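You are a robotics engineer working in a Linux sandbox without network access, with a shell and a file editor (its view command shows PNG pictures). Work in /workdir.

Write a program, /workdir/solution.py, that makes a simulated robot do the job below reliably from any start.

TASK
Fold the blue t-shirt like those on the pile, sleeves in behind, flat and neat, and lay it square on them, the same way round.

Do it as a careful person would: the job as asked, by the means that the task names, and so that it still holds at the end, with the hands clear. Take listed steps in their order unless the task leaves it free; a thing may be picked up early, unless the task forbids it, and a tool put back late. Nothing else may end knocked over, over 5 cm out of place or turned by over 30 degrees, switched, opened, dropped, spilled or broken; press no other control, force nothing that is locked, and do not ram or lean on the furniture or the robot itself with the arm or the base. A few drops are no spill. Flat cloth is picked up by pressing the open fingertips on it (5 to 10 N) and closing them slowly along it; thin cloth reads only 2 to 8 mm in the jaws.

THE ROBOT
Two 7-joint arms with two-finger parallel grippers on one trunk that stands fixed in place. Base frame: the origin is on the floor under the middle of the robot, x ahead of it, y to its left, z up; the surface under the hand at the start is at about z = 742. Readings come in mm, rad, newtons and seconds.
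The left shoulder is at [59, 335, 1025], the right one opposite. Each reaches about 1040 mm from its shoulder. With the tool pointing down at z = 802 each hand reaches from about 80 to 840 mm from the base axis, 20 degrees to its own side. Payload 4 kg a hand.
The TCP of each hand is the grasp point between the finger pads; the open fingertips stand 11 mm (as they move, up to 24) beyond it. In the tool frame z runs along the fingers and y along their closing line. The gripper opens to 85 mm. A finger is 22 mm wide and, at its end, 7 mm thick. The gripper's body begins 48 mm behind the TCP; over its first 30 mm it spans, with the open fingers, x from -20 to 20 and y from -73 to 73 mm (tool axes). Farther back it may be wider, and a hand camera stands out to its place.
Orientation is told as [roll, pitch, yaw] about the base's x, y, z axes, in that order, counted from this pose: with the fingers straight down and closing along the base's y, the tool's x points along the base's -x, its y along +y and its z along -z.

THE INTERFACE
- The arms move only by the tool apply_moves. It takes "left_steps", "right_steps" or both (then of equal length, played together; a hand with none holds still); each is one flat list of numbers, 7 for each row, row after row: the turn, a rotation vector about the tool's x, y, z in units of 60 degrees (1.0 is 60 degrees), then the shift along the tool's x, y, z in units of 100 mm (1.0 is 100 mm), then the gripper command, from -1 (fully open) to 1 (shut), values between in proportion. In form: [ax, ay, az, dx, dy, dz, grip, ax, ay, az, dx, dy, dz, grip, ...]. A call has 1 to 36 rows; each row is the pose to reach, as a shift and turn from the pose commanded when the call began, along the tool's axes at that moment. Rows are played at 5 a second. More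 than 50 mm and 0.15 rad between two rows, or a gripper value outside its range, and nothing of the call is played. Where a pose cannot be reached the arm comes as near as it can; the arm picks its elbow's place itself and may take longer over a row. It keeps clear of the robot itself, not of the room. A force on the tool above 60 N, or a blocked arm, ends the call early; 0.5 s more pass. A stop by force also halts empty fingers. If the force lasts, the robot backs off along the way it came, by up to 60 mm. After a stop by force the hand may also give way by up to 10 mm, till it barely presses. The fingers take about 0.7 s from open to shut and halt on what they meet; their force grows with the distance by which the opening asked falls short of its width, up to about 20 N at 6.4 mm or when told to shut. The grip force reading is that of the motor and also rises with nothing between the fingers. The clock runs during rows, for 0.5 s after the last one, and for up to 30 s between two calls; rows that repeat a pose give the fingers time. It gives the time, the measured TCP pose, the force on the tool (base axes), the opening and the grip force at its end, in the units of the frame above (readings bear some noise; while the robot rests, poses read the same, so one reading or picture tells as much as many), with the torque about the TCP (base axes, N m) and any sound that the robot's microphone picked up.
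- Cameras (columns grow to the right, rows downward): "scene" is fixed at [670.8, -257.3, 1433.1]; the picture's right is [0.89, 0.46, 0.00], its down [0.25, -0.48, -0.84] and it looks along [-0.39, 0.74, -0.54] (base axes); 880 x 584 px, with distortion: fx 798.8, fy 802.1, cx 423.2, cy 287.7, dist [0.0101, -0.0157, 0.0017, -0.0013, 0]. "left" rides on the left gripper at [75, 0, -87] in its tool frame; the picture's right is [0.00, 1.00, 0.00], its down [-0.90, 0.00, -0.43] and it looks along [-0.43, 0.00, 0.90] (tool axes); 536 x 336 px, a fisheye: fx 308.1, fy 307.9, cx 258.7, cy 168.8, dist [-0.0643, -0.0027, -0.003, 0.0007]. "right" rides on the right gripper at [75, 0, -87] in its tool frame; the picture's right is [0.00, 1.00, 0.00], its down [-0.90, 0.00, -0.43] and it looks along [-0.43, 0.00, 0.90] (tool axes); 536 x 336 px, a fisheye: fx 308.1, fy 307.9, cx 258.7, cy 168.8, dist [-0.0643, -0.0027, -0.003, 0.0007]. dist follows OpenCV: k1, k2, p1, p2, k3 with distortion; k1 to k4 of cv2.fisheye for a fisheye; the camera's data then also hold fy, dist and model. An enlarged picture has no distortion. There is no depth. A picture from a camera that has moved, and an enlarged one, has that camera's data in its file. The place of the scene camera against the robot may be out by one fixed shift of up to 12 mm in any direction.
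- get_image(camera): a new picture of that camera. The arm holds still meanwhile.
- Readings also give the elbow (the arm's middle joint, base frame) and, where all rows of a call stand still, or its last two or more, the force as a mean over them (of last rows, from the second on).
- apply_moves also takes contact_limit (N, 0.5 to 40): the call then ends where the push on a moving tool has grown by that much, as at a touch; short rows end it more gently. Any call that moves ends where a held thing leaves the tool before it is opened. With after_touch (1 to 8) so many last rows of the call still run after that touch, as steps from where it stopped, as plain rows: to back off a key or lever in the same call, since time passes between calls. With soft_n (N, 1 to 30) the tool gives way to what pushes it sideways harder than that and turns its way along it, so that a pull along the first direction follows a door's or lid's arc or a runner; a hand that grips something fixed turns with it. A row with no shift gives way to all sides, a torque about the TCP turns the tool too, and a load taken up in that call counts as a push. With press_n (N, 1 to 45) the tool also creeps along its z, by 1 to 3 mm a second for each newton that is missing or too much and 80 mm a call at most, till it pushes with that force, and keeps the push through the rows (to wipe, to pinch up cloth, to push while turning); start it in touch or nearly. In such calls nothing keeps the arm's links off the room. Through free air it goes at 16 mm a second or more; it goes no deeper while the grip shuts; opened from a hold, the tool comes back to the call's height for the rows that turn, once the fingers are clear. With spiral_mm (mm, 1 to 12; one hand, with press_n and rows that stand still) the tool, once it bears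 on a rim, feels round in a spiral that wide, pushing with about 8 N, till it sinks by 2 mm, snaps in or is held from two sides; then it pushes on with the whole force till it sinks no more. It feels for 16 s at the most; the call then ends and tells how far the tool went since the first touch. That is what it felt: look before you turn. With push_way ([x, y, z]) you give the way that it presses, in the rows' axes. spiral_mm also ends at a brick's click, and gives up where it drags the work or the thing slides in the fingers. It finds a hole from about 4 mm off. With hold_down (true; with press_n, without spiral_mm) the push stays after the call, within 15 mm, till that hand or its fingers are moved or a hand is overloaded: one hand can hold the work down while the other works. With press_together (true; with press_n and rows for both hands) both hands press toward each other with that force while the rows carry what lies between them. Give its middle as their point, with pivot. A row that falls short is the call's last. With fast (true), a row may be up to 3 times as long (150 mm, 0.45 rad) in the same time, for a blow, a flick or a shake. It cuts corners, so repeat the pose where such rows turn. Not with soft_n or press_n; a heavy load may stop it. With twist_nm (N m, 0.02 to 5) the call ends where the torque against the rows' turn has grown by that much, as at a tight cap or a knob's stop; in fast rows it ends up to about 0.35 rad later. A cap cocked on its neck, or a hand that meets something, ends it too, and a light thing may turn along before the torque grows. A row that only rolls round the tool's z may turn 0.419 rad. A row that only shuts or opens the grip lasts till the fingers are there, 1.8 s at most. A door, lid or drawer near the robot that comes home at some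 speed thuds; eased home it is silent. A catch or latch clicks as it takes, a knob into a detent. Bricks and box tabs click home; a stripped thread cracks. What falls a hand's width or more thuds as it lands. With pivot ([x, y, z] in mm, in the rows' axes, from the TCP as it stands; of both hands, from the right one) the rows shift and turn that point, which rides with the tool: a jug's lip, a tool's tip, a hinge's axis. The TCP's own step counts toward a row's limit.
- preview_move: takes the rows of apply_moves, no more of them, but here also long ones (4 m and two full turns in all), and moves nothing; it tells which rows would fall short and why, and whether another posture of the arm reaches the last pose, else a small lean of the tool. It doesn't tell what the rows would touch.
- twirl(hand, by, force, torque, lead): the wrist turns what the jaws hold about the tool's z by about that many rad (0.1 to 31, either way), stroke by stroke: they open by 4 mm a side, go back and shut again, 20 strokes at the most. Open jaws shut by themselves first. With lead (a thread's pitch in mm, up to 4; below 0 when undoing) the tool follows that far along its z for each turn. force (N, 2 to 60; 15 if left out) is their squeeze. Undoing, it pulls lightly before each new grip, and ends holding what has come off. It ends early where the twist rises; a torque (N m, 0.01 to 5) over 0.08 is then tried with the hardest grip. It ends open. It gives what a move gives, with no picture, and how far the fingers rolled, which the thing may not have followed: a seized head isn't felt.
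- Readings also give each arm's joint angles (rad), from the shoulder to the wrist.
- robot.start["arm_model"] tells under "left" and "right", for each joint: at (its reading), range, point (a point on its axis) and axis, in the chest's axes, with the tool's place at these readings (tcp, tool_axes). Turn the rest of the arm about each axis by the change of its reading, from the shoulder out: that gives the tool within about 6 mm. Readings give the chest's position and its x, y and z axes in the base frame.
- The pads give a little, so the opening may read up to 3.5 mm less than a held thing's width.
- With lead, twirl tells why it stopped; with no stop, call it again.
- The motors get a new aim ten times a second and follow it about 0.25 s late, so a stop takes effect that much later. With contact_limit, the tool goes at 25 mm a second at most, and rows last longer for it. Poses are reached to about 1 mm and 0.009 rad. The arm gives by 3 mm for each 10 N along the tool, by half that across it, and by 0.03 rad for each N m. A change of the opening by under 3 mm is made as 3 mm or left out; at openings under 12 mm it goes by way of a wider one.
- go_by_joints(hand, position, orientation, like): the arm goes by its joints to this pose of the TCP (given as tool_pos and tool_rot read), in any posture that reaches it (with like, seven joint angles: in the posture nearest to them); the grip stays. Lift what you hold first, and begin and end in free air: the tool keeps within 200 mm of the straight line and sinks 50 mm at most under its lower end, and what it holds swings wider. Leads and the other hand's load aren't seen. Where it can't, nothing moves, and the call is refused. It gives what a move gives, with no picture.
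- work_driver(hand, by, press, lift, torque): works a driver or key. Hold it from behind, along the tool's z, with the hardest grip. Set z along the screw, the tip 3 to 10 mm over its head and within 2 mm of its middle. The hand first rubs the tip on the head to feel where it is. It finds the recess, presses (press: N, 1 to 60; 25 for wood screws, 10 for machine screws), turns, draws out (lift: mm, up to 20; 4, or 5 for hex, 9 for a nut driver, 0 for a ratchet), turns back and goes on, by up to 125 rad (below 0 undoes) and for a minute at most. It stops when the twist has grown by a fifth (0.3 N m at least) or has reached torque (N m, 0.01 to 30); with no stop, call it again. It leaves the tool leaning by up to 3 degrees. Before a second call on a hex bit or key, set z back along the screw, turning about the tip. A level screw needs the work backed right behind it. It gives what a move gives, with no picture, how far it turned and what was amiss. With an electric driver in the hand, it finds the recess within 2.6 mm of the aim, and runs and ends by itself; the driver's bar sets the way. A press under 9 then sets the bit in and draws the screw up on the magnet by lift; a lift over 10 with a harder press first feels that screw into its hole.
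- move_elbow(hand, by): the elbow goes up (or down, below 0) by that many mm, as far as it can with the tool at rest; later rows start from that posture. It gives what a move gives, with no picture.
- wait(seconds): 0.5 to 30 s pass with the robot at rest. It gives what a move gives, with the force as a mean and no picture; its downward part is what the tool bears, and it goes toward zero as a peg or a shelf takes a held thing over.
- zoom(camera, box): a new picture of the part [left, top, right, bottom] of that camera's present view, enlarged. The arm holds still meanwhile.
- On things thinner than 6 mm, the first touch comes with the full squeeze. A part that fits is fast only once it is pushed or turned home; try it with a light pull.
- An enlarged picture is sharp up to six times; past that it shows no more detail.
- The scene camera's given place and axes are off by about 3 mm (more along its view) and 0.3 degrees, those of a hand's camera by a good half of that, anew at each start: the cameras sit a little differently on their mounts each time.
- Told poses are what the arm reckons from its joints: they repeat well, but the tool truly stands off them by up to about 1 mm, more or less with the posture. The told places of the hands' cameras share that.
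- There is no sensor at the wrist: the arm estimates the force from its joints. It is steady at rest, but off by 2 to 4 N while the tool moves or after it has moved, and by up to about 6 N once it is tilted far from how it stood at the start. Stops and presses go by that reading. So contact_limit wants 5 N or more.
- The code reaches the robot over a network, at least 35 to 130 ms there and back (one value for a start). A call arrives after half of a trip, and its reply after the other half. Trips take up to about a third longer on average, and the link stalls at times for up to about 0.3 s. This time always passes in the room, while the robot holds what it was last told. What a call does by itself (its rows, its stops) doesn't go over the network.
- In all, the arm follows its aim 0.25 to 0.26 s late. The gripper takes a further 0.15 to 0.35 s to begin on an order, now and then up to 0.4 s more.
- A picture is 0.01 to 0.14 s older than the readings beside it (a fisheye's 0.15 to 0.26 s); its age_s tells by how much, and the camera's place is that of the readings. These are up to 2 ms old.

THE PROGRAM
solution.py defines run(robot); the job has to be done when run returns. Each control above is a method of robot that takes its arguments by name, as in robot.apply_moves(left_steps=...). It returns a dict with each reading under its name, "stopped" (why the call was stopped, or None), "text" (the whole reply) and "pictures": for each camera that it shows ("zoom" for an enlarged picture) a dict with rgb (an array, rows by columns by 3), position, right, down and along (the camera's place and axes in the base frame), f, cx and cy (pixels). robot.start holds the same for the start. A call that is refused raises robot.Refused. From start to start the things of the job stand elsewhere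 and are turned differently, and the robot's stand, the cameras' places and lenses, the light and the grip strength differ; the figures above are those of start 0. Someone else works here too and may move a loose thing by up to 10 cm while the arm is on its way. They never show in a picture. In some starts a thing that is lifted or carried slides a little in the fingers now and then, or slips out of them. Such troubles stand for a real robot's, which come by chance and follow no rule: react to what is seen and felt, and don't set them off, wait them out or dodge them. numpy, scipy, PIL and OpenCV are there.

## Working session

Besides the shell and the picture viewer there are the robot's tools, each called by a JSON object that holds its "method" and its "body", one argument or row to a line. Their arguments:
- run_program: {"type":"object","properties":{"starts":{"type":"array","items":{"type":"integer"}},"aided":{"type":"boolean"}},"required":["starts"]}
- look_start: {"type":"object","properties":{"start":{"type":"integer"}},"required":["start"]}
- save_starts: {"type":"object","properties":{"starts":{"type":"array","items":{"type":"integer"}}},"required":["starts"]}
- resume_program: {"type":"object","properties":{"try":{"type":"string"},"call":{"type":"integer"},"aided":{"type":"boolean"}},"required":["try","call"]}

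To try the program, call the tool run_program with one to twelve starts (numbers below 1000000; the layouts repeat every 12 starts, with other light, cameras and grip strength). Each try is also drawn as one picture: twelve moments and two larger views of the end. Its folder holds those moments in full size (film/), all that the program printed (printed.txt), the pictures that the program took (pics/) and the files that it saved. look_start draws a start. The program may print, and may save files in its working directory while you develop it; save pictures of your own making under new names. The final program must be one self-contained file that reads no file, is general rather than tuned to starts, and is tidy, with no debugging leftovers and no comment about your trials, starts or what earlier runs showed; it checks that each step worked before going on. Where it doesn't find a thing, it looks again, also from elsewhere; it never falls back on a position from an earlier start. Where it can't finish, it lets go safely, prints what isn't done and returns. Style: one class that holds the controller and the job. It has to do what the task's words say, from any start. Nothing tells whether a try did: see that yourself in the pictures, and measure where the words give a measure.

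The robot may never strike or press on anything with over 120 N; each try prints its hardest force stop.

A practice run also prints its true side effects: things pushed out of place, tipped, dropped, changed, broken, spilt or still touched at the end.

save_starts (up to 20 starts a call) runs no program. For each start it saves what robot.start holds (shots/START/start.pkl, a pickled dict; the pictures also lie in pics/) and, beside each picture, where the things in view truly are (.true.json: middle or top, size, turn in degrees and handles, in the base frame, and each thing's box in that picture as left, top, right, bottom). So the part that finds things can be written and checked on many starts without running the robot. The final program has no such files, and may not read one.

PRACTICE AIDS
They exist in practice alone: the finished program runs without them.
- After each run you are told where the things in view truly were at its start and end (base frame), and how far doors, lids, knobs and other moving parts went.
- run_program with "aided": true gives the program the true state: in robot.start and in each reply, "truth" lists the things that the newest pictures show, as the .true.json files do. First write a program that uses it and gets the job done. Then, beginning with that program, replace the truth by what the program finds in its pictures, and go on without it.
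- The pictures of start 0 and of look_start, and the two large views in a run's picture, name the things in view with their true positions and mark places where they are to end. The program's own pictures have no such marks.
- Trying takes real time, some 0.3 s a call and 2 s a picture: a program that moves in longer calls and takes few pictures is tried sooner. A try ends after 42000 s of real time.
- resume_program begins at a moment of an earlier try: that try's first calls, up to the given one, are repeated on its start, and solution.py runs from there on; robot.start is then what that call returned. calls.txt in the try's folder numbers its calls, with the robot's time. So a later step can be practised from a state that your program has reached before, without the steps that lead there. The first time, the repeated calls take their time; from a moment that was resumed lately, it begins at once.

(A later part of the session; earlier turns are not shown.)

```bash
cd /workdir; sed -n 640,905p dev/core.py
```

```text
                for share, speed in ((0.05, 130), (0.2, 270), (1, 400))]
        down[-1][other] = self.lookout(start + side * 120, x - self.near)
        self.carry([hand], {hand: pose(z=self.pose[hand][2] + 200)},
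                   {hand: pose((x, start), TABLE + 820, lean=(0, 0)), other: self.lookout(start - side * 400)},
                   {"rows": 3}, *down)
        shape = self.see_shirt([other])[0]
        points = rim(shape)
        return corner(shape, points[np.argmax(np.linalg.norm(points - self.pose[hand][:2], axis=1))])

    def span(self):
        return np.linalg.norm(self.pose["left"][:3] - self.pose["right"][:3])

    def facing(self):
        """The direction across the line between the hands."""
        return wrap(bearing(self.pose["left"][:2] - self.pose["right"][:2]) - 90)

    def abreast(self, centre, z, width, angle=0.0):
        """A leg that holds the shirt's edge across the direction `angle` without twisting it."""
        turn, splay = wrap(angle - self.facing()), np.clip((300 - width) / 8, 0, 16)
        return {h: pose(centre + SIDE[h] * width / 2 * way(angle + 90), z, self.pose[h][3] + turn,
                        -SIDE[h] * splay * way(angle + 90)) for h in HANDS}

    def stretch(self, centre, z, width, most):
        """Widens the hold until the held edge is taut; returns the width at which it just is."""
        for _ in range(12):
            pull = (self.reading["right_wrist_force"][1] - self.reading["left_wrist_force"][1]) / 2
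            if pull > 3.3:
                return width - (pull - 1.5) / 0.3
            if width >= most:
                break
            width = min(width + 22, most)
            self.carry(HANDS, self.abreast(centre, z, width))
        return width

    def farthest(self, width, z):
        """How far ahead the hands can hold the shirt at height z."""
        return min(self.far - 45, *(s[0] + np.sqrt(985 ** 2 - (self.middle + SIDE[h] * width / 2 - s[1]) ** 2 - (z - s[2]) ** 2)
                                    for h, s in self.shoulder.items()))

    def hang(self, height, most=800):
        """Lifts the shirt clear of the table with both hands and pulls its upper edge taut."""
        width, z = self.span(), TABLE + height
        centre = np.array([self.farthest(width, z) - 90, self.middle])
        self.carry(HANDS, self.abreast(centre - (70, 0), TABLE + 0.6 * height, width - 50),
                   self.abreast(centre, z, width - 25), self.abreast(centre, z, width))
        return self.stretch(centre, z, width, most)

    def lay_out(self, width, length, end, height=10):
        """Lays the hanging shirt on the table, drawing it towards the robot as far as x = end."""
        y, z = self.middle, TABLE + length + 20
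        if TABLE + height < self.top + 10:
            y = self.side * max(self.side * y, self.side * self.pile[1] + self.half_width(self.pile_angle) + width / 2 + 50)
        start = min(end + length + 50, self.farthest(width, z))
        self.carry(HANDS, {**self.abreast((start, y), z, width), "speed": 200}, {"rows": 2},
                   self.abreast((start - 40, y), min(z - 50, TABLE + start - end - 70), width),
                   self.abreast((end + 55, y), TABLE + height + 30, width),
                   {**self.abreast((end, y), TABLE + height, width), "speed": 200}, speed=350)

    def lay_from_corners(self):
        """Lays out the shirt held by two neighbouring corners; their distance tells how long it hangs."""
        width = self.hang(720)
        self.lay_out(width, np.interp(width, (460, 530, 630, 690), (630, 690, 690, 560)), max(self.near + 15, 200))
        self.let_go(HANDS)

    def take_up(self, shape):
        """Pinches an outlying bit of the crumpled shirt with the hand that has room to trail it."""
        points = rim(shape)[::3]
        outlying = np.linalg.norm(points - points.mean(0), axis=1) + self.chance.normal(0, 8, len(points))
        for hand in sorted(HANDS, key=lambda h: -SIDE[h] * np.diff(self.lane(h))[0]):
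            effort = np.linalg.norm(points - self.shoulder[hand][:2], axis=1)
            point = points[np.argmax(outlying - np.maximum(np.abs(effort - 520) - 170, 0))]
            places = self.touching({hand: corner(shape, point)})
            if places:
                self.pinch(places, over=170)
                return hand
        raise Trouble("the shirt is out of reach")

    def shake_out(self, shape):
        """Finds opposite corners of the shirt by letting it hang, then a third, and lays it out from two."""
        hand = self.take_up(shape)
        other = OTHER[hand]
        for enough in (745, 650, 650, 0):
            tip = self.trail(hand)
            if np.linalg.norm([*tip[0], TABLE] - self.pose[hand][:3]) > enough:
                break
            self.move({hand: pose(z=TABLE + 60)}, {hand: pose(gap=50)}, {hand: pose(z=TABLE + 200)})
            self.pinch(self.touching({hand: tip}))
        self.pinch(self.touching({other: tip}))
        self.lay_out(self.hang(600), 500, max(self.near + 110, 300), height=60)
        free = "left" if self.middle > 0 else "right"
        self.move({free: pose(gap=50)}, {free: pose(z=TABLE + 200)}, {free: self.lookout(self.middle + 30 * SIDE[free], 430)})
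        shape = self.see_shirt([free])[0]
        points = rim(shape & (np.abs(GRID[..., 1] - self.middle) < 300))
        self.pinch(self.touching({free: corner(shape, points[np.argmax(points[:, 0])])}))
        self.lay_from_corners()

    def outline_corner(self, shape, hem, angle, own, outwards):
        """The shape's corner at the point `own` of the fitted outline, and how far it is off."""
        points = rim(shape)
        distance = np.linalg.norm(points - hem - own @ axes(angle), axis=1)
        best = np.argmax(points @ (outwards @ axes(angle)) - 0.3 * distance)
        return corner(shape, points[best]), max(distance[best] - 25, 0)

    def pair(self, left, right, **options):
        """Poses for pinching two places whose line is then turned to run across in front of the robot."""
        turn = wrap(90 - bearing(left[0] - right[0]))
        return self.touching({"left": left, "right": right}, turn=turn, **options) if abs(turn) < 115 else None

    def best_edge(self, shape, hem, angle, face_up):
        """Poses for taking the shirt by a side or the hem, best by a side so that it comes down face up."""
        hems, sleeves = ({side: self.outline_corner(shape, hem, angle, own * [1, side], np.multiply(outwards, [1, side]))
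                          for side in (1, -1)} for own, outwards in ((HEM, (-0.7, 0.7)), (SLEEVE, (0.4, 0.9))))
        centre, choices = GRID[shape].mean(0), []
        for side in (1, -1):
            for ends in ((hems[side], sleeves[side]), (sleeves[side], hems[side]), (hems[side], hems[-side])):
                (left, _), (right, _) = corners = [place for place, _ in ends]
                facing = bearing(left - right) - 90
                same_face = (centre - right) @ way(facing) > 0
                lays = (same_face != face_up) + 1.2 * (ends[1] is hems[-side]) + 2.5 * (same_face and abs(wrap(facing)) < 35)
                places = self.pair(*corners)
                if places:
                    choices.append((lays + sum(off for _, off in ends) / 70 + self.chance.normal(0, 0.15), places))
        return min(choices, key=lambda c: c[0])[1] if choices else None

    def free_hem(self, shape):
        """Poses for taking the two ends of a straight edge that has the hem's length and square corners."""
        points = cv2.approxPolyDP(np.float32(rim(shape)), 14, True)[:, 0].astype(float)
        edges = np.roll(points, -1, axis=0) - points
        lengths = np.linalg.norm(edges, axis=1)
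        turns = np.array([abs(wrap(bearing(a) - bearing(b))) for a, b in zip(edges, np.roll(edges, 1, axis=0))])
        for i in np.argsort(np.abs(lengths - 2 * HEM[1])):
            j = (i + 1) % len(points)
            if (abs(lengths[i] - 2 * HEM[1] + 10) < 45 and min(lengths[i - 1], lengths[j]) > 90
                    and np.abs(turns[[i, j]] - 90).max() < 25):
                ends = sorted((corner(shape, points[k]) for k in (i, j)), key=lambda c: -c[0][1])
                return self.pair(*ends) or self.pair(*ends[::-1])
        return None

    def fold_line(self, shape, origin, angle, offset, inset=12):
        """Points just inside the ends of a line across a shape, `offset` to the left of `origin`."""
        local = (GRID[shape] - origin) @ axes(angle).T
        along = local[np.abs(local[:, 1] - offset) < 12, 0]
        if not len(along):
            raise Trouble("the shirt is not where it was laid")
        return [origin + np.array([d, offset]) @ axes(angle) for d in (along.min() + inset, along.max() - inset)]

    def first_fold(self, shape, emblem, hem, angle):
        """Poses for pinching the nearer long fold line at the hem and the shoulder, if both lie open."""
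        side, depth = 1 if way(angle + 90)[0] < 0 else -1, depth_in(shape)
        offset = self.size[1] / 2 + 5
        shoulder = self.fold_line(shape, *emblem, side * offset)[1]
        edge = np.vstack([np.linspace((0, 30), HEM, 10), np.linspace(HEM, (180, HEM[1]), 10)])
        edge = (edge - (12, offset)) * (1, side)
        best = min((descend(lambda p: np.minimum(np.abs(depth(p[:2] + edge @ axes(p[2]))), 30).mean(),
                            np.r_[hem + (12, side * offset) @ axes(angle), angle + turn], [15, 15, 5], 150)
                    for turn in (-12, 0, 12)), key=lambda r: r.fun)
        self.note("part", best.x, best.fun, shoulder, (shoulder - emblem[0]) @ way(emblem[1]))
        if best.fun > 11 or not 115 < (shoulder - emblem[0]) @ way(emblem[1]) < 200:
            return None
        bottom = best.x[:2] + (12 - depth(best.x[None, :2])) * way(best.x[2])
        return self.pair(*[(bottom, best.x[2]), (shoulder, emblem[1])][::-side], give=20)

    def spread(self):
        """Lays the shirt out again and again until it lies flat and face up; returns where its first fold is taken."""
        lays = misfits = 0
        for _ in range(14):
            shape, face_up, emblem = self.find_shirt()
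            hem, angle, fit = self.fit_outline(shape, emblem)
            places = fit > 0.74 and emblem and self.first_fold(shape, emblem, hem, angle)
            if places:
                return places
            misfits += fit < 0.72
            places = self.best_edge(shape, hem, angle, face_up) if fit > 0.72 else self.free_hem(shape)
            if places and lays < 5 and misfits < 3:
                lays += 1
                self.pinch(places)
                self.lay_from_corners()
            else:
                lays = misfits = 0
                self.shake_out(shape)
        raise Trouble("the shirt does not come to lie flat")

    # ------------------------------------------------------------------ folding

    def tuck_near_side(self, places):
        """Hangs the shirt from a long fold line and lays it down on the side that hangs in front."""
        self.pinch(places, gap=32)
        self.lay_out(self.hang(540, most=SHOULDER[0] + 15), 500, max(self.near + 35, 355))
        self.let_go(HANDS, away=(-30, 0))

    def tuck_far_side(self):
        """Raises the far fold line like a page, so that the side hangs behind it, and lays it back."""
        shape, _, emblem = self.see_shirt()
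        points = rim(shape)
        edge = points[(points[:, 0] < np.percentile(points[:, 0], 3) + 40) & (np.abs(points[:, 1] - self.middle) < 250)]
        slope, x = np.polyfit(edge[:, 1] - self.middle, edge[:, 0], 1)
        angle = bearing((slope, 1))
        ends = self.fold_line(shape, np.array([x, self.middle]), angle, -(self.size[1] + 5))
        self.pinch(self.pair((ends[1], angle), (ends[0], angle), give=20), gap=32)
        centre, across, width = np.mean(ends, axis=0), way(angle - 90), self.span() + 5
        self.carry(HANDS, self.abreast(centre - 215 * across, TABLE + 232, width, angle - 90), {"rows": 3},
                   self.abreast(centre - 35 * across, TABLE + 48, width, angle - 90),
                   {**self.abreast(centre - 8 * across, TABLE + 14, width, angle - 90), "speed": 120}, speed=220)
        self.let_go(HANDS, away=30 * across)

    def lay_on_pile(self):
        """Takes the strip where it is to be folded across, so that the hem hangs behind, and lays it down."""
        self.locate_pile()
        self.push_pile(*self.station, close=30)
        self.move(self.lookouts())
        shape, _, emblem = self.see_shirt()
        if emblem is None:
            raise Trouble("the print does not show on the folded strip")
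        centre, angle, size = rectangle(shape, emblem[1])
        length = self.size[0] + 15
        fold = centre + (size[0] / 2 - length) * way(angle)
        right, left = self.fold_line(shape, fold, angle + 90, 0, INSET)
        places = {"left": (left, angle + 90), "right": (right, angle + 90)}
        poses = (self.touching(places, TABLE + 3, give, self.pile_angle - angle) for give in (25, 50))
        self.pinch(next(filter(None, poses), None), gap=36)
        width, along, z = self.span() + 2, way(self.pile_angle), self.top + length + 25
        lifted = np.array([max(fold[0], 540), 0.5 * (fold[1] + 0.6 * length * way(angle)[1])])
        end = self.pile - (self.size[0] / 2 - 8) * along
        start = end + (length + 5) * along
        self.carry(HANDS, {h: pose(self.pose[h][:2] + 0.2 * length * way(angle), TABLE + 0.7 * length) for h in HANDS},
                   *(self.abreast(lifted + share * (start - lifted), z, width, angle + min(1.5 * share, 1) * (self.pile_angle - angle))
                     for share in np.linspace(0, 1, 7)), {"rows": 5}, speed=250)
        self.carry(HANDS, self.abreast(end + 40 * along, self.top + 50, width, self.pile_angle),
                   {**self.abreast(end, self.top + 18, width, self.pile_angle), "speed": 100}, speed=200)
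        self.let_go(HANDS, away=-30 * along)

    def inspect(self):
        """Measures the pile with the shirt on it."""
        pictures = [self.over_pile(shift) for shift in (-60, 60)]
        self.top += 12
        cloth, ring, pale = self.cloth_in(pictures, self.top)
        self.note("inspect", rectangle(blobs(cloth)[0], self.pile_angle), read_print(ring, pale))
        self.fit_pile(cloth, [(*self.pile, self.pile_angle)], free_size=True, tolerance=12)

    # ------------------------------------------------------------------ the job

    def note(self, *a):
        pass

    def run(self):
        for hand in HANDS:
            self.take_up_posture(hand)
        self.survey()
        self.plan_room(self.find_shirt()[0])
        if self.side * (self.station[0][1] - self.pile[1]) < 0:
            self.push_pile(*self.station)
        for _ in range(8):
            try:
                self.tuck_near_side(self.spread())
                self.tuck_far_side()
                self.lay_on_pile()
                self.inspect()
                self.push_pile(*self.home, close=25)
                return
            except (Trouble, self.robot.Refused) as trouble:
                print(trouble)
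                self.recover()


def run(robot):
    Folder(robot).run()
```

```bash
cd /workdir; cat dev/hooks.py; cat mk loc; cat dev/sim.py
```

```text
# ---- development log
import time as _time, builtins as _b
_log = open("log.txt", "w", buffering=1); _t0 = _time.time(); _n = [0]
def _p(self, *a): _b.print(f"[{_time.time()-_t0:.0f} t={self.reading['time']:.1f}]", *a, file=_log)
def _r(v):
    if isinstance(v, np.ndarray) and v.size > 20: return "mask"
    if isinstance(v, dict): return {k[0]: _r(x) for k, x in v.items()} if "rgb" not in v else "pic"
    if isinstance(v, (tuple, list)): return [_r(x) for x in v]
    if isinstance(v, np.ndarray): return [int(x) for x in v.ravel() if x == x]
    return round(float(v), 2) if isinstance(v, (float, np.floating)) else v
def _wrap(name, after=None):
    f = getattr(Folder, name)
    def g(self, *a, **k):
        if after is None: _p(self, ">", name, *_r(a))
        try: out = f(self, *a, **k)
        except Trouble as e: _p(self, "TROUBLE in", name, e); raise
        if after: after(self, out, *a, **k)
        return out
    setattr(Folder, name, g)
def _mv(self, out, *a, **k):
    L = self.reading
    _p(self, "  mv", *(f"{h[0]}{_r(self.pose[h])} F{L[h+'_wrist_force'][1]:.0f},{L[h+'_wrist_force'][2]:.0f} w{L[h+'_width']}" for h in HANDS if any(h in l for l in a)), "" if out else ("CUT", L["stopped"], [v for k, v in L.items() if "reach" in k]), L.get("sound", ""))
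_last = {}
def _save(self, shape, polys=(), hands=HANDS):
    vs = [top_view(_last[h], TABLE + 3) for h in hands]; w = [s[..., None] * (1e3 if i == 0 else 1.) for i, (v, s) in enumerate(vs)]
    im = (sum(v * x for (v, s), x in zip(vs, w)) / (sum(w) + 1e-6)).astype(np.uint8)[..., ::-1].copy()
    for P, c in ((rim(shape), (0, 0, 255)), *((p, (0, 255, 0)) for p in polys)): cv2.polylines(im, [np.round((P - ORIGIN) / CELL)[:, ::-1].astype(np.int32)], True, c, 1)
    c = int((self.middle - ORIGIN[1]) / CELL); r = int((self.near - 40 - ORIGIN[0]) / CELL); im = im[r:r + 320, c - 200:c + 200][::-1, ::-1].copy()
    cv2.putText(im, f"{self.reading['time']:.0f}", (2, 14), 0, .5, (0, 0, 255)); cv2.imwrite(f"top_{_n[0]:02d}.png", im)
def _see(self, out, hands=HANDS): _n[0] += 1; _p(self, "see", _n[0], "area", int(area(out[0]) / 1000), "ring", out[1], _r(out[2])); _save(self, out[0], hands=hands)
Folder.note = lambda self, *a: _p(self, *_r(a))
def _fit(self, out, shape, *a): _p(self, "fit", *_r(out)); _save(self, shape, [out[0] + OUTLINE @ axes(out[1])])
def _pl(self, out, *a, **k): _p(self, "pile", *_r((self.pile, self.pile_angle, self.size, self.top)))
def _plan(self, out, *a): _p(self, "plan", *_r((self.near, self.far, self.right, self.left, self.middle, self.station)))
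for _k in "pinch trail shake_out hang lay_out tuck_near_side tuck_far_side lay_on_pile push_pile".split(): _wrap(_k)
for _k, _f in dict(move=_mv, see_shirt=_see, fit_outline=_fit, find_pile=_pl, measure_pile=_pl, locate_pile=_pl, plan_room=_plan).items(): _wrap(_k, _f)
import os as _os
if _os.environ.get("STOP"):
    def _stop(self, *a): raise SystemExit
    setattr(Folder, _os.environ["STOP"], _stop)
for _kv in _os.environ.get("SET", "").split():
    globals()[_kv.split("=")[0]] = float(_kv.split("=")[1])
def _pictures(self, hands=HANDS):
    self.reading = self.robot.wait(seconds=0.5); said = set()
    for hand in hands:
        reply = self.robot.get_image(camera=hand); _last[hand] = reply["pictures"][hand]
        for T in reply.get("truth", ()):
            if "own_corners" in T and not said: said.add(1); _p(self, "  truth", {k: np.round(v).astype(int).tolist() for k, v in T.items() if k in ("own_corners", "neck", "size", "centre")})
    return [_last[h] for h in hands]
Folder.pictures = _pictures
_CAP = dict(shake_out=150, lay_from_corners=205, trail=175)
def _cap(name):
    f = getattr(Folder, name)
    def g(self, *a, **k):
        if self.reading["time"] - self.robot.start["time"] > _CAP[name] and "truth" in self.robot.start: raise KeyboardInterrupt
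        return f(self, *a, **k)
    setattr(Folder, name, g)
for _k in _CAP: _cap(_k)
def run(robot):
    try: Folder(robot).run()
    except KeyboardInterrupt: print("capped")
    except Exception:
        import traceback; print(traceback.format_exc()[-600:])
#!/bin/bash
cat /workdir/dev/core.py /workdir/dev/hooks.py > /workdir/dev/prog.py
#!/bin/bash
# loc "starts" [k=v...]: local runs on 2 cores
/workdir/mk; S=$1; shift; export OMP_NUM_THREADS=1 OPENBLAS_NUM_THREADS=1; cp /workdir/dev/prog.py /tmp/prog$$.py
echo $S | tr ' ' '\n' | xargs -P2 -I{} python3 /workdir/dev/sim.py {} prog=/tmp/prog$$.py "$@"
"""local stand-in for the robot: python3 dev/sim.py START... [k=v]"""
import sys, os, pickle, json, time, runpy, numpy as np, cv2
sys.path.insert(0, '/workdir/dev')
from scipy.spatial.transform import Rotation as Rot
from kin import Arm
from cloth import Cloth, HALF
from cam import project
cv2.setNumThreads(1)
D = np.diag([-1., 1, -1]); HS = ("left", "right"); TZ = 742.
LAY = [(-300,225,530,30,-83,573,462),(-1160,180,437,-744,-100,438,-415),(-650,180,428,-248,-84,411,185),(-250,225,549,146,-110,512,587),(-850,270,626,-512,-110,495,-110),(-250,230,579,155,-91,557,566),(-700,330,556,-334,-88,585,144),(-860,180,518,-572,-72,421,-10),(-650,180,462,-347,-84,454,178),(-1160,280,553,-707,-90,598,-402),(-700,330,631,-270,-91,620,142),(-250,235,564,156,-83,528,592)]
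PILE = np.array([(-136,-175),(136,-175),(136,153),(88,161),(72,175),(0,163),(-72,175),(-88,161),(-136,153)], float)
def ext(w): return 11 + np.sqrt(57.15 ** 2 - (w / 2 - 5) ** 2) - 43.4
def segd(a, b, c, d):
    t = np.linspace(0, 1, 9)[:, None]; return np.linalg.norm((a + t * (b - a))[:, None] - (c + t * (d - c))[None], axis=2).min()
def paint(u, v):
    r = np.hypot(u, v); return np.where(((r < 36) & (r > 11))[..., None], [225, 195, 70], np.where(((abs(u) < 88) & (abs(v + 58) < 11) & (np.sin(u / 3.2) > -.5))[..., None], [200, 200, 210], [50, 95, 138]))
class Sim:
    class Refused(Exception): pass
    def __init__(s, n, slip=0., move=0., pics=1, limit=400., dense=0, flat=0, **kw):
        s.limit = limit; s.rec = 1; s.track = []; s.grasps = []; s.dense = dense
        s.n = n; s.rng = rng = np.random.default_rng(n); s.slip, s.move, s.save = slip, move, pics
        s.d = d = pickle.load(open(f'/workdir/shots/{n % 12}/start.pkl', 'rb')); y0, x0, px, py, yaw, hx, hy = LAY[n % 12]
        s.lo, s.hi = np.array([x0, y0]), np.array([x0 + 750, y0 + 1500]); s.pile = np.array([px, py, np.radians(yaw + 90)]); s.pile0 = s.pile.copy()
        s.c = c = Cloth(**{"KB": float(rng.choice([2000, 4000, 7000])), "KD": 8., **kw}); c.set(TLO=[*s.lo, 0.], THI=[*s.hi, 0.])
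        s.arm = {h: Arm(d["arm_model"][h], np.array(d["chest position"])) for h in HS}
        s.q = {h: np.array(d[h + "_joint angles"]) for h in HS}; s.cmd = {h: s.arm[h].fk(s.q[h])[:2] for h in HS}
        s.p = {h: s.cmd[h][0].copy() for h in HS}; s.R = {h: s.cmd[h][1] for h in HS}; s.w = {h: 85. for h in HS}; s.wc = dict(s.w); s.F = {h: np.zeros(3) for h in HS}; s.Fc = {h: 0. for h in HS}
        s.att = {h: None for h in HS}; s.err = {h: np.zeros(3) for h in HS}; s.t = s.awake = 0.; s.still = 0; s.k = 0; s.warned = {}; s.maxF = 0; s.film = []
        s.camerr = {h: (rng.normal(0, 1.2, 3), Rot.from_rotvec(rng.normal(0, .002, 3)).as_matrix()) for h in HS}
        s.heap(hx, hy)
        if flat: a = rng.choice([-1, 1]) * np.pi / 2 + rng.normal(0, .1); c.X[:, :2] = Rot.from_rotvec([0, 0, a]).apply(np.c_[c.uv[:, 1] - 320, -c.uv[:, 0], c.uv[:, 0] * 0])[:, :2] + [x0 + 370, max(0, py + 560)]; c.X[:, 2] = 2
        s.sync_pile(); s.start = s.read(); s.start["arm_model"] = d["arm_model"]; s.start["pictures"] = {}
        s.fing = {85: cv2.imread('/workdir/runs/006_start7/pics/049_right.png'), 45: cv2.imread('/workdir/runs/006_start19/pics/035_right.png')}
        for k, im in s.fing.items():
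            m = (im.astype(int).sum(2) < 95) & (np.arange(336)[:, None] > 195) & (abs(np.arange(536) - 263) < (np.arange(336)[:, None] - 195) * 1.2 + 135) & (abs(np.arange(536) - 263) > (95 if k == 85 else 40))
            s.fing[k] = cv2.morphologyEx(cv2.morphologyEx(m.astype(np.uint8), cv2.MORPH_OPEN, np.ones((5, 5))), cv2.MORPH_CLOSE, np.ones((15, 15))) > 0
    def heap(s, hx, hy):
        c, rng = s.c, s.rng; f = f'/workdir/sim/heap{s.n % 40}.npy'
        if not os.path.exists(f):
            r = np.random.default_rng(s.n % 40); c.set(TLO=[-3e3, -3e3, 0], THI=[3e3, 3e3, 0]); c.X[:, :2] = c.uv * [r.choice([-1, 1]), 1]; c.X[:, 2] = 2
            for rep in range(2):
                i = [int(r.integers(len(c.uv)))]
                for to, T in (([0, 0, 800], 2.5), ([*r.normal(0, 40, 2), 130], 1.3)):
                    a = c.X[i, :3].copy()
                    for j in range(int(T * 50)): c.advance(i, a + (to - a) * (j + 1) / int(T * 50))
                for j in range(50): c.advance()
            np.save(f, c.X[:, :3]); c.set(TLO=[*s.lo, 0.], THI=[*s.hi, 0.])
        X = np.load(f); X[:, :2] -= (X.min(0) + X.max(0))[:2] / 2; c.X[:, :3] = Rot.from_rotvec([0, 0, rng.uniform(0, 6.3)]).apply(X) + [hx, max(hy, s.pile[1] + 350), 0]; c.V[:] = 0
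    def sync_pile(s, old=None):
        a = s.pile[2]; s.c.set(BC=[*(s.pile if old is None else old)[:2], 0.], BU=[np.cos(a), np.sin(a), 0], BV=[-np.sin(a), np.cos(a), 0], BL=178., BWD=140., BD=[0., 0, 0] if old is None else [*(s.pile - old)[:2] / 32, 0])
    def local(s, P):
        a = s.pile[2]; return (np.asarray(P)[..., :2] - s.pile[:2]) @ np.array([[np.cos(a), -np.sin(a)], [np.sin(a), np.cos(a)]])
    def warn(s, k, *a):
        if s.t - s.warned.get(k, -9) > 5: print(f"!! {s.t:.1f} {k}", *a)
        s.warned[k] = s.t
    def tick(s, goal):
        c = s.c; X = c.X[:, :3] + [0, 0, TZ]; idx, tgt, own = [], [], []; old = s.pile.copy(); near = False
        for h in HS:
            p, R = goal[h]; p = p + s.err[h]; w0 = s.w[h]; w = s.w[h] = w0 + np.clip(s.wc[h] - w0, -2.4, 2.4); s.Fc[h] = 0
            for sg in (-1, 1):
                tip = p + ext(w) * R[:, 2] + sg * (w / 2 + 3) * R[:, 1]; low = tip[2] - 11 * abs(R[2, 0]); l = s.local(tip); pen = np.array([182, 143]) + 5 - abs(l); floor = TZ
                if low < TZ + 40 and pen.min() > 0:
                    if pen.min() < 12 and low < TZ + 33:
                        k = np.argmin(pen); n = np.zeros(2); n[k] = -np.sign(l[k]); m = (l[0] * n[1] - l[1] * n[0]); f = pen[k] / (1 + m * m / 130 ** 2); a = s.pile[2]
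                        s.pile = s.pile + [*(np.array([[np.cos(a), -np.sin(a)], [np.sin(a), np.cos(a)]]) @ n * f), m * f / 130 ** 2]
                    else: floor = TZ + 40
                elif pen.min() > 0: floor = TZ + 40
                if low < floor + 30 and (tip[:2] > s.lo).all() and (tip[:2] < s.hi).all():
                    floor += min(6, .5 * (np.abs(X[:, :2] - tip[:2]).max(1) < 11).sum()) * (s.att[h] is None); s.Fc[h] = max(s.Fc[h], (floor - low) / .3)
            s.maxF = max(s.maxF, s.Fc[h]); p = p + [0, 0, s.Fc[h] * .3]; s.p[h], s.R[h] = p, R; tip = p + ext(w) * R[:, 2]
            if w < w0 and s.att[h] is None and w0 > 8 and s.wc[h] < 8:
                L = (X - tip) @ R; m = (abs(L[:, 0]) < 14) & (abs(L[:, 1]) < w0 / 2 + 4) & (L[:, 2] < 12) & (L[:, 2] > -40)
                if s.Fc[h] < .5: m &= L[:, 2] < -5
                i = np.flatnonzero(m)[:60]
                if len(i): s.att[h] = (i, L[i], w0, c.uv[i].mean(0)); s.note(h, i)
                else: s.att[h] = (i, L[i], w0, None)
            if s.att[h] is not None and len(s.att[h][0]) and tip[2] > 900 and s.rng.random() < s.slip / 50:
                print(f"!! {s.t:.1f} slip", h); s.att[h] = (np.zeros(0, int), np.zeros((0, 3)), 0, None); s.lost = h
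            if s.att[h] is not None and w > w0 and w > 9: s.att[h] = None; s.calm = 20; s.still = 0
            if s.att[h] is not None and len(s.att[h][0]):
                i, L, wa, _ = s.att[h]; f = min(1, max(w, 5) / wa); M = L.copy(); M[:, 1] *= f; M[:, 2] = np.minimum(L[:, 2], -2) - (1 - f) * np.maximum(0, abs(L[:, 1]).max() - abs(L[:, 1]))
                idx += list(i); T = tip + M @ R.T - [0, 0, TZ]; T[:, 2] = np.maximum(T[:, 2], 2); tgt += list(T); own += [h] * len(i)
        if (old != s.pile).any(): near = (abs(s.local(X)) < [195, 155]).all(1).any()
        s.sync_pile(old); tgt = np.array(tgt).reshape(-1, 3)
        if near or len(idx) and abs(tgt - c.X[idx, :3]).max() > .02: s.still = 0
        if s.still < 25:
            s.calm = getattr(s, 'calm', 0) - 1; c.set(DRAG=120. if s.calm > 0 else .8)
            f = c.advance(idx, tgt); s.awake += .02; s.still = s.still + 1 if np.percentile(abs(c.V[:, :3]), 99) < 25 else 0
            for h in HS: s.F[h] = .7 * s.F[h] + .3 * 1.5 * f[np.array(own) == h].sum(0) if h in own else np.zeros(3)
            if c.X[:, 2].min() < -730: s.warn("floor")
        s.t += .02; s.n_t = getattr(s, 'n_t', 0) + 1
        if s.rec and s.n_t % 10 == 0: s.track.append((s.t, c.X[:, :3].astype(np.float16), [s.p[h] + ext(s.w[h]) * s.R[h][:, 2] - [0, 0, TZ] for h in HS], [s.w[h] for h in HS], s.pile.copy()))
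        if s.t > s.limit: raise TimeoutError
    def note(s, h, i):
        U = s.c.uv[i]; out = []
        while len(U):
            m = np.linalg.norm(U - U[0], axis=1) < 60; u = U[m].mean(0); U = U[~m]; d = np.linalg.norm(s.c.uv[s.c.key[:4]] - u, axis=1)
            out.append(["h-", "h+", "s+", "s-"][np.argmin(d)] if d.min() < 45 else "%d,%d" % tuple(u))
        s.grasps.append(h[0] + ":" + "&".join(out)); print(f"{s.t:.0f} grasp", s.grasps[-1])
    def frames(s, h, q):
        p, R, P, A = s.arm[h].fk(q); w = p - 310 * R[:, 2]; sh = np.array([60, 330 * (1 if h == "left" else -1), 1025.]); el = P[3] + A[3] * ((w - P[3]) @ A[3])
        return [(sh, el, 50), (el, w, 45), (w, p - 130 * R[:, 2], 45), (p + R @ [0, -40, -70], p + R @ [0, 40, -70], 30), (p + R @ [0, 0, -100], p + R @ [80, 0, -95], 25), (p - 50 * R[:, 2], p + 10 * R[:, 2], 22)]
    def check(s):
        A, B = (s.frames(h, s.q[h]) for h in HS); d = min((segd(*a[:2], *b[:2]) - a[2] - b[2], i, j) for i, a in enumerate(A) for j, b in enumerate(B))
        if d[0] < 25: s.warn("arms close", np.round(d), [np.round(s.p[h]) for h in HS])
        for h, C in zip(HS, (A, B)):
            if min(min(a[2], b[2]) - r for a, b, r in C[1:5]) < TZ + 3: s.warn("arm low", h, np.round(s.p[h]))
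            if s.p[h][0] > s.hi[0] - 10: s.warn("wall", h)
    def read(s, stopped=None):
        r = {"stopped": stopped, "time": round(s.t, 2), "text": "", "chest position": s.d["chest position"], "chest axes": s.d["chest axes"]}
        for h in HS:
            held = s.att[h] is not None and len(s.att[h][0]); n = 1 + (held and np.ptp(s.c.uv[s.att[h][0]], axis=0).max() > 70)
            r.update({h + "_tool_pos": list(s.p[h]), h + "_tool_rot": list(Rot.from_matrix(s.R[h] @ D).as_euler("xyz")), h + "_width": round(max(s.w[h], 2.6 * n if held else 0), 1), h + "_finger_force": 20. * (s.w[h] < 3),
                      h + "_wrist_force": list(s.F[h] + [0, 0, s.Fc[h]] + s.rng.normal(0, .8, 3)), h + "_joint angles": list(s.q[h])})
        return r
    def follow(s, h, p, R):
        g = s.q[h].copy(); g[2] *= .9; q, n = s.arm[h].ik(p, R, g, margin=0.0)
        if n > .01: s.warn("unreach", h, np.round(p), round(n, 3), np.round(q, 2))
        elif abs(q - s.q[h]).max() > .8: s.warn("jump", h, np.round(p), np.round(s.q[h], 2), np.round(q, 2))
        return q, n
    def apply_moves(s, left_steps=None, right_steps=None, fast=False, contact_limit=None):
        rows = {h: np.array(r).reshape(-1, 7) for h, r in zip(HS, (left_steps, right_steps)) if r is not None}; n = len(next(iter(rows.values()))); base = dict(s.cmd); stop = None; extra = {}; s.lost = None
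        for h, r in rows.items():
            assert len(r) == n <= 36 and abs(r[:, 6]).max() <= 1
            assert np.linalg.norm(np.diff(np.vstack([[0, 0, 0], r[:, 3:6]]), axis=0), axis=1).max() <= (1.5 if fast else .5)
            Q = Rot.from_rotvec(np.vstack([[0, 0, 0], r[:, :3]]) * np.pi / 3); assert (Q[:-1].inv() * Q[1:]).magnitude().max() <= (.45 if fast else .15)
            s.err[h] = s.err[h] * 0
        F0 = dict(s.Fc)
        for k in range(n):
            prev = dict(s.cmd); T = .2; wc = {}
            for h, r in rows.items():
                p, R = base[h]; p, R = p + R @ r[k, 3:6] * 100, R @ Rot.from_rotvec(r[k, :3] * np.pi / 3).as_matrix(); q, e = s.follow(h, p, R)
                if e > .02: extra[h + " hand out of reach, approached as far as the arm can"] = "row"; p, R = s.arm[h].fk(q)[:2]
                T = max(T, abs(q - s.q[h]).max() / .9); s.q[h] = q; s.cmd[h] = (p, R); wc[h] = (1 - r[k, 6]) * 42.5; d = np.linalg.norm(p - prev[h][0])
                if contact_limit: T = max(T, d / 25)
                if d < 1.2 and abs(wc[h] - s.wc[h]) > 1: T = max(T, 1.2)
                s.wc[h] = wc[h]
            m = int(round(T / .02)); rv = {h: Rot.from_matrix(prev[h][1].T @ s.cmd[h][1]).as_rotvec() for h in HS}
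            RR = {h: prev[h][1] @ Rot.from_rotvec(np.outer(np.arange(1, m + 1) / m, rv[h])).as_matrix() for h in HS}
            for j in range(m):
                g = {h: (prev[h][0] + (s.cmd[h][0] - prev[h][0]) * (j + 1) / m, RR[h][j]) for h in HS}; s.smooth(g)
                if max(s.Fc.values()) > 60 or contact_limit and max(s.Fc[h] - F0[h] for h in rows) > contact_limit: stop = "force" if max(s.Fc.values()) > 60 else "contact"
                if s.lost: stop = "held thing left the tool"
                if stop: s.cmd = dict(s.flt) if stop != "held thing left the tool" else g; break
            if k % 2 == 0 or k == n - 1: s.check()
            if stop or extra: break
        for j in range(30): s.smooth(s.cmd)
        if stop == "force": s.warn("FORCE STOP", [np.round(s.p[h]) for h in HS])
        s.snap(); return {**s.read(stop), **extra}
    def smooth(s, g):
        if not hasattr(s, "flt"): s.flt = dict(g)
        s.flt = {h: (s.flt[h][0] + .2 * (g[h][0] - s.flt[h][0]), g[h][1]) for h in HS}; s.tick(s.flt)
    def go_by_joints(s, hand, position, orientation, like=None):
        p, R = np.array(position), Rot.from_euler("xyz", orientation).as_matrix() @ D; q, n = s.arm[hand].ik(p, R, like)
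        if n > .01: print("!! refused jump", hand, position); raise s.Refused("unreachable")
        s.t += 2 + abs(q - s.q[hand]).max() * 2; s.q[hand] = q; s.cmd[hand] = (p, R); s.flt = dict(s.cmd); s.smooth(s.cmd); s.check(); return s.read()
    def wait(s, seconds):
        for j in range(int(seconds * 50)): s.smooth(s.cmd)
        return s.read()
    def geometry(s):
        c = s.c; X = c.X[:, :3] + [0, 0, TZ]; T = c.tri; n = np.cross(X[T[:, 1]] - X[T[:, 0]], X[T[:, 2]] - X[T[:, 0]]); vn = np.zeros_like(X)
        for k in range(3): np.add.at(vn, T[:, k], n)
        vn /= np.linalg.norm(vn, axis=1)[:, None] + 1e-9; A = np.zeros((len(T), 3, 4)); A[..., 0] = (.4 + .65 * abs(vn @ [-.3, .3, .9]))[T]; A[..., 1:3] = (c.uv - [0, 450])[T]
        a = s.pile[2]; P = s.pile[:2] + PILE[:, ::-1] @ np.array([[np.cos(a), np.sin(a)], [-np.sin(a), np.cos(a)]]); tr, at = [], []
        for i in range(len(P)):
            for f0, f1 in ((0, .25), (.25, .5), (.5, .75), (.75, 1)):
                u, v = (P[i] + f * (P[i - 1] - P[i]) for f in (f0, f1)); m = s.pile[:2]; um, vm = (u + m) / 2, (v + m) / 2
                for t in ((u, v, um), (v, vm, um), (um, vm, m)): tr.append([[*x, 781] for x in t]); at.append([[.97, s.local(x)[1], s.local(x)[0] + 15, 1] for x in t])
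                tr += [[[*u, 781], [*v, 781], [*u, 744]], [[*v, 744], [*v, 781], [*u, 744]]]; at += [[[.35, 0, 0, 0]] * 3] * 2
        return X[T], n, A, np.array(tr), np.array(at, float)
    def shade(s, o): return o[..., :1] * np.where(o[..., 3:] > .5, paint(o[..., 1], o[..., 2]), [50, 95, 138])
    def get_image(s, camera):
        h = camera; R = s.R[h]; pic = {k: v for k, v in s.d["pictures"]["left"].items() if k != "rgb"}
        dn, al = np.array([-.9019, 0, -.432]), np.array([-.432, 0, .9019]); pic.update(position=s.p[h] + R @ [75, 0, -87], right=R[:, 1], down=R @ dn, along=R @ al)
        e, E = s.camerr[h]; true = dict(pic, position=pic["position"] + R @ e, **{k: R @ E @ R.T @ pic[k] for k in ("right", "down", "along")})
        if not hasattr(s, "rays"):
            u, v = np.meshgrid((np.arange(536) - pic["cx"]) / pic["f"], (np.arange(336) - pic["cy"]) / pic["fy"]); r = np.hypot(u, v) + 1e-9; t = r.copy(); k = pic["dist"]
            for _ in range(12): t = r / (1 + t ** 2 * (k[0] + t ** 2 * (k[1] + t ** 2 * (k[2] + t ** 2 * k[3]))))
            s.rays = np.stack([u / r * np.sin(t), v / r * np.sin(t), np.cos(t)], -1).astype(np.float32)
        d = s.rays @ np.array([true["right"], true["down"], true["along"]], np.float32); C = true["position"]; t = (TZ - C[2]) / np.minimum(d[..., 2], -1e-4); x, y = C[0] + t * d[..., 0], C[1] + t * d[..., 1]
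        im = np.full((336, 536, 3), 120, np.float32); inx = x > s.lo[0]; im[inx & (y > s.lo[1]) & (y < s.hi[1])] = (200, 180, 150); im[inx & (y < s.lo[1] - 50)] = (95, 115, 150); im[inx & (y > s.hi[1] + 50)] = (50, 48, 48); im[x > s.hi[0]] = (110, 50, 35)
        W, n, A, tr, at = s.geometry(); A[..., 3] = (np.einsum("ij,ij->i", n, C - W[:, 0]) > 0)[:, None]; W = np.r_[W, tr]; A = np.r_[A, at]
        uv = project(true, W); ok = (uv > -5000).all((1, 2)); o, z = s.c.draw(np.concatenate([uv, np.linalg.norm(W - C, axis=2)[..., None]], 2)[ok], A[ok]); m = z < 1e8; im[m] = s.shade(o[m])
        for k, (a, b, r) in enumerate(s.frames(HS[h == "left"], s.q[HS[h == "left"]])):
            for P in a + np.linspace(0, 1, 14)[:, None] * (b - a):
                u = project(true, P)
                if u[0] > -5000: cv2.circle(im, (int(u[0]), int(u[1])), int(300 * r / np.linalg.norm(P - C)), (190, 180, 180) if k < 3 else (12, 10, 10), -1)
        im[s.fing[85 if s.w[h] > 65 else 45]] = (10, 7, 7); im = cv2.GaussianBlur(im, (0, 0), .8) + s.rng.standard_normal(im.shape, np.float32) * 3
        pic["rgb"] = np.clip(im, 0, 255).astype(np.uint8); s.k += 1
        if s.save > 1: cv2.imwrite(f"{s.k:03d}_{h}.png", pic["rgb"][..., ::-1])
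        if s.move and s.k == 2 and s.rng.random() < s.move:
            dxy = s.rng.normal(0, 40, 2)
            if s.rng.random() < .5: s.c.X[:, :2] += [dxy[0], abs(dxy[1])]
            else: s.pile[:2] += [dxy[0], -abs(dxy[1])]; s.pile0 = s.pile.copy()
        s.snap(True); return {**s.read(), "pictures": {h: pic}}
    def snap(s, force=False):
        if not s.save or not (force or s.dense) or s.film and s.film[-1][0] > s.awake - (.5 if force else 2.5): return
        W, n, A, tr, at = s.geometry(); A[..., 3] = (n[:, 2] > 0)[:, None]; back = A[..., 3] < .5; W = np.r_[W, tr]; A[..., 0] *= np.where(back, 1.25, 1); A = np.r_[A, at]; yc = s.lo[1] + 750 + np.clip(-(s.lo[1] + 750), -150, 150)
        f = lambda W: np.stack([180 - (W[..., 1] - yc) / 4, 200 - (W[..., 0] - s.lo[0]) / 4 - (W[..., 2] - TZ) / 16, -W[..., 2]], -1)
        o, z = s.c.draw(f(W), A); im = np.where((z < 1e8)[..., None], s.shade(o), [200, 180, 150])[:212, :360].clip(0, 255).astype(np.uint8)[..., ::-1].copy()
        cv2.rectangle(im, *(tuple(f(np.array([*p, TZ]))[:2].astype(int).tolist()) for p in (s.lo, s.hi)), (0, 0, 0))
        for h, col in zip(HS, ((0, 0, 255), (0, 160, 0))): cv2.circle(im, tuple(f(s.p[h])[:2].astype(int).tolist()), 4, col, -1 if s.w[h] < 9 else 1)
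        cv2.putText(im, f"{s.t:.0f}", (2, 26), 0, .5, (0, 0, 0)); s.film.append((s.awake, im))
    def verdict(s):
        c = s.c; L = s.local(c.X[:, :2]); lo, hi = L.min(0), L.max(0); neck = L[c.key[4]]; T = c.tri; X = c.X[:, :3]; chest = np.linalg.norm(c.uv[T].mean(1) - [0, 450], axis=1) < 110
        up = np.cross(X[T[:, 1]] - X[T[:, 0]], X[T[:, 2]] - X[T[:, 0]])[chest, 2]; dp = s.pile - s.pile0; e = np.r_[-186 - lo[0], hi[0] - 186, -143 - lo[1], hi[1] - 143]
        ok = e.max() < 15 and e.min() > -25 and (up > 0).mean() > .95 and abs(neck[1]) < 25 and neck[0] > 130 and np.hypot(*dp[:2]) < 50
        return f"RESULT {s.n} {'OK' if ok else 'bad'} t={s.t:.0f} awake={s.awake:.0f} over(near,far,right,left)={np.round(e).astype(int).tolist()} neck={np.round(neck).astype(int).tolist()} up={(up > 0).mean():.2f} top={X[:, 2].max():.0f} pile={np.hypot(*dp[:2]):.0f}/{np.degrees(dp[2]):.0f} maxF={s.maxF:.0f} KB={c.get('KB')[0]:.0f}"
if __name__ == "__main__":
    import traceback
    kw = dict((a.split("=")[0], a.split("=")[1]) for a in sys.argv[1:] if "=" in a); prog = kw.pop("prog", "/workdir/solution.py"); kw = {k: float(v) for k, v in kw.items()}; out = sys.stdout
    for n in [int(a) for a in sys.argv[1:] if "=" not in a]:
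        d = f"/workdir/sim/{n}"; os.system(f"rm -rf {d}; mkdir -p {d}"); os.chdir(d); sys.stdout = open("out.txt", "w", buffering=1); t = time.time(); s = Sim(n, **kw)
        try: runpy.run_path(prog)["run"](s)
        except (TimeoutError, SystemExit): pass
        except Exception: print("!! " + traceback.format_exc())
        s.snap(True); v = s.verdict(); print(v); sys.stdout = out; print(v, f"wall={time.time() - t:.0f}", "warn:", sorted(s.warned), "EXC" if "Traceback" in open("out.txt").read() else "", " ".join(s.grasps) if os.environ.get("G") else "", flush=True)
        pickle.dump((s.track, s.c.tri, s.c.uv, s.lo, s.hi), open('track.pkl', 'wb')); ims = [f[1] for f in s.film]; np.save('film.npy', ims)
        for k in range(0, len(ims), 30):
            part = ims[k:k + 30]; part += [part[0] * 0] * (-len(part) % 5); cv2.imwrite(f"film{k // 30}.png", np.vstack([np.hstack(part[i:i + 5]) for i in range(0, len(part), 5)]))
```

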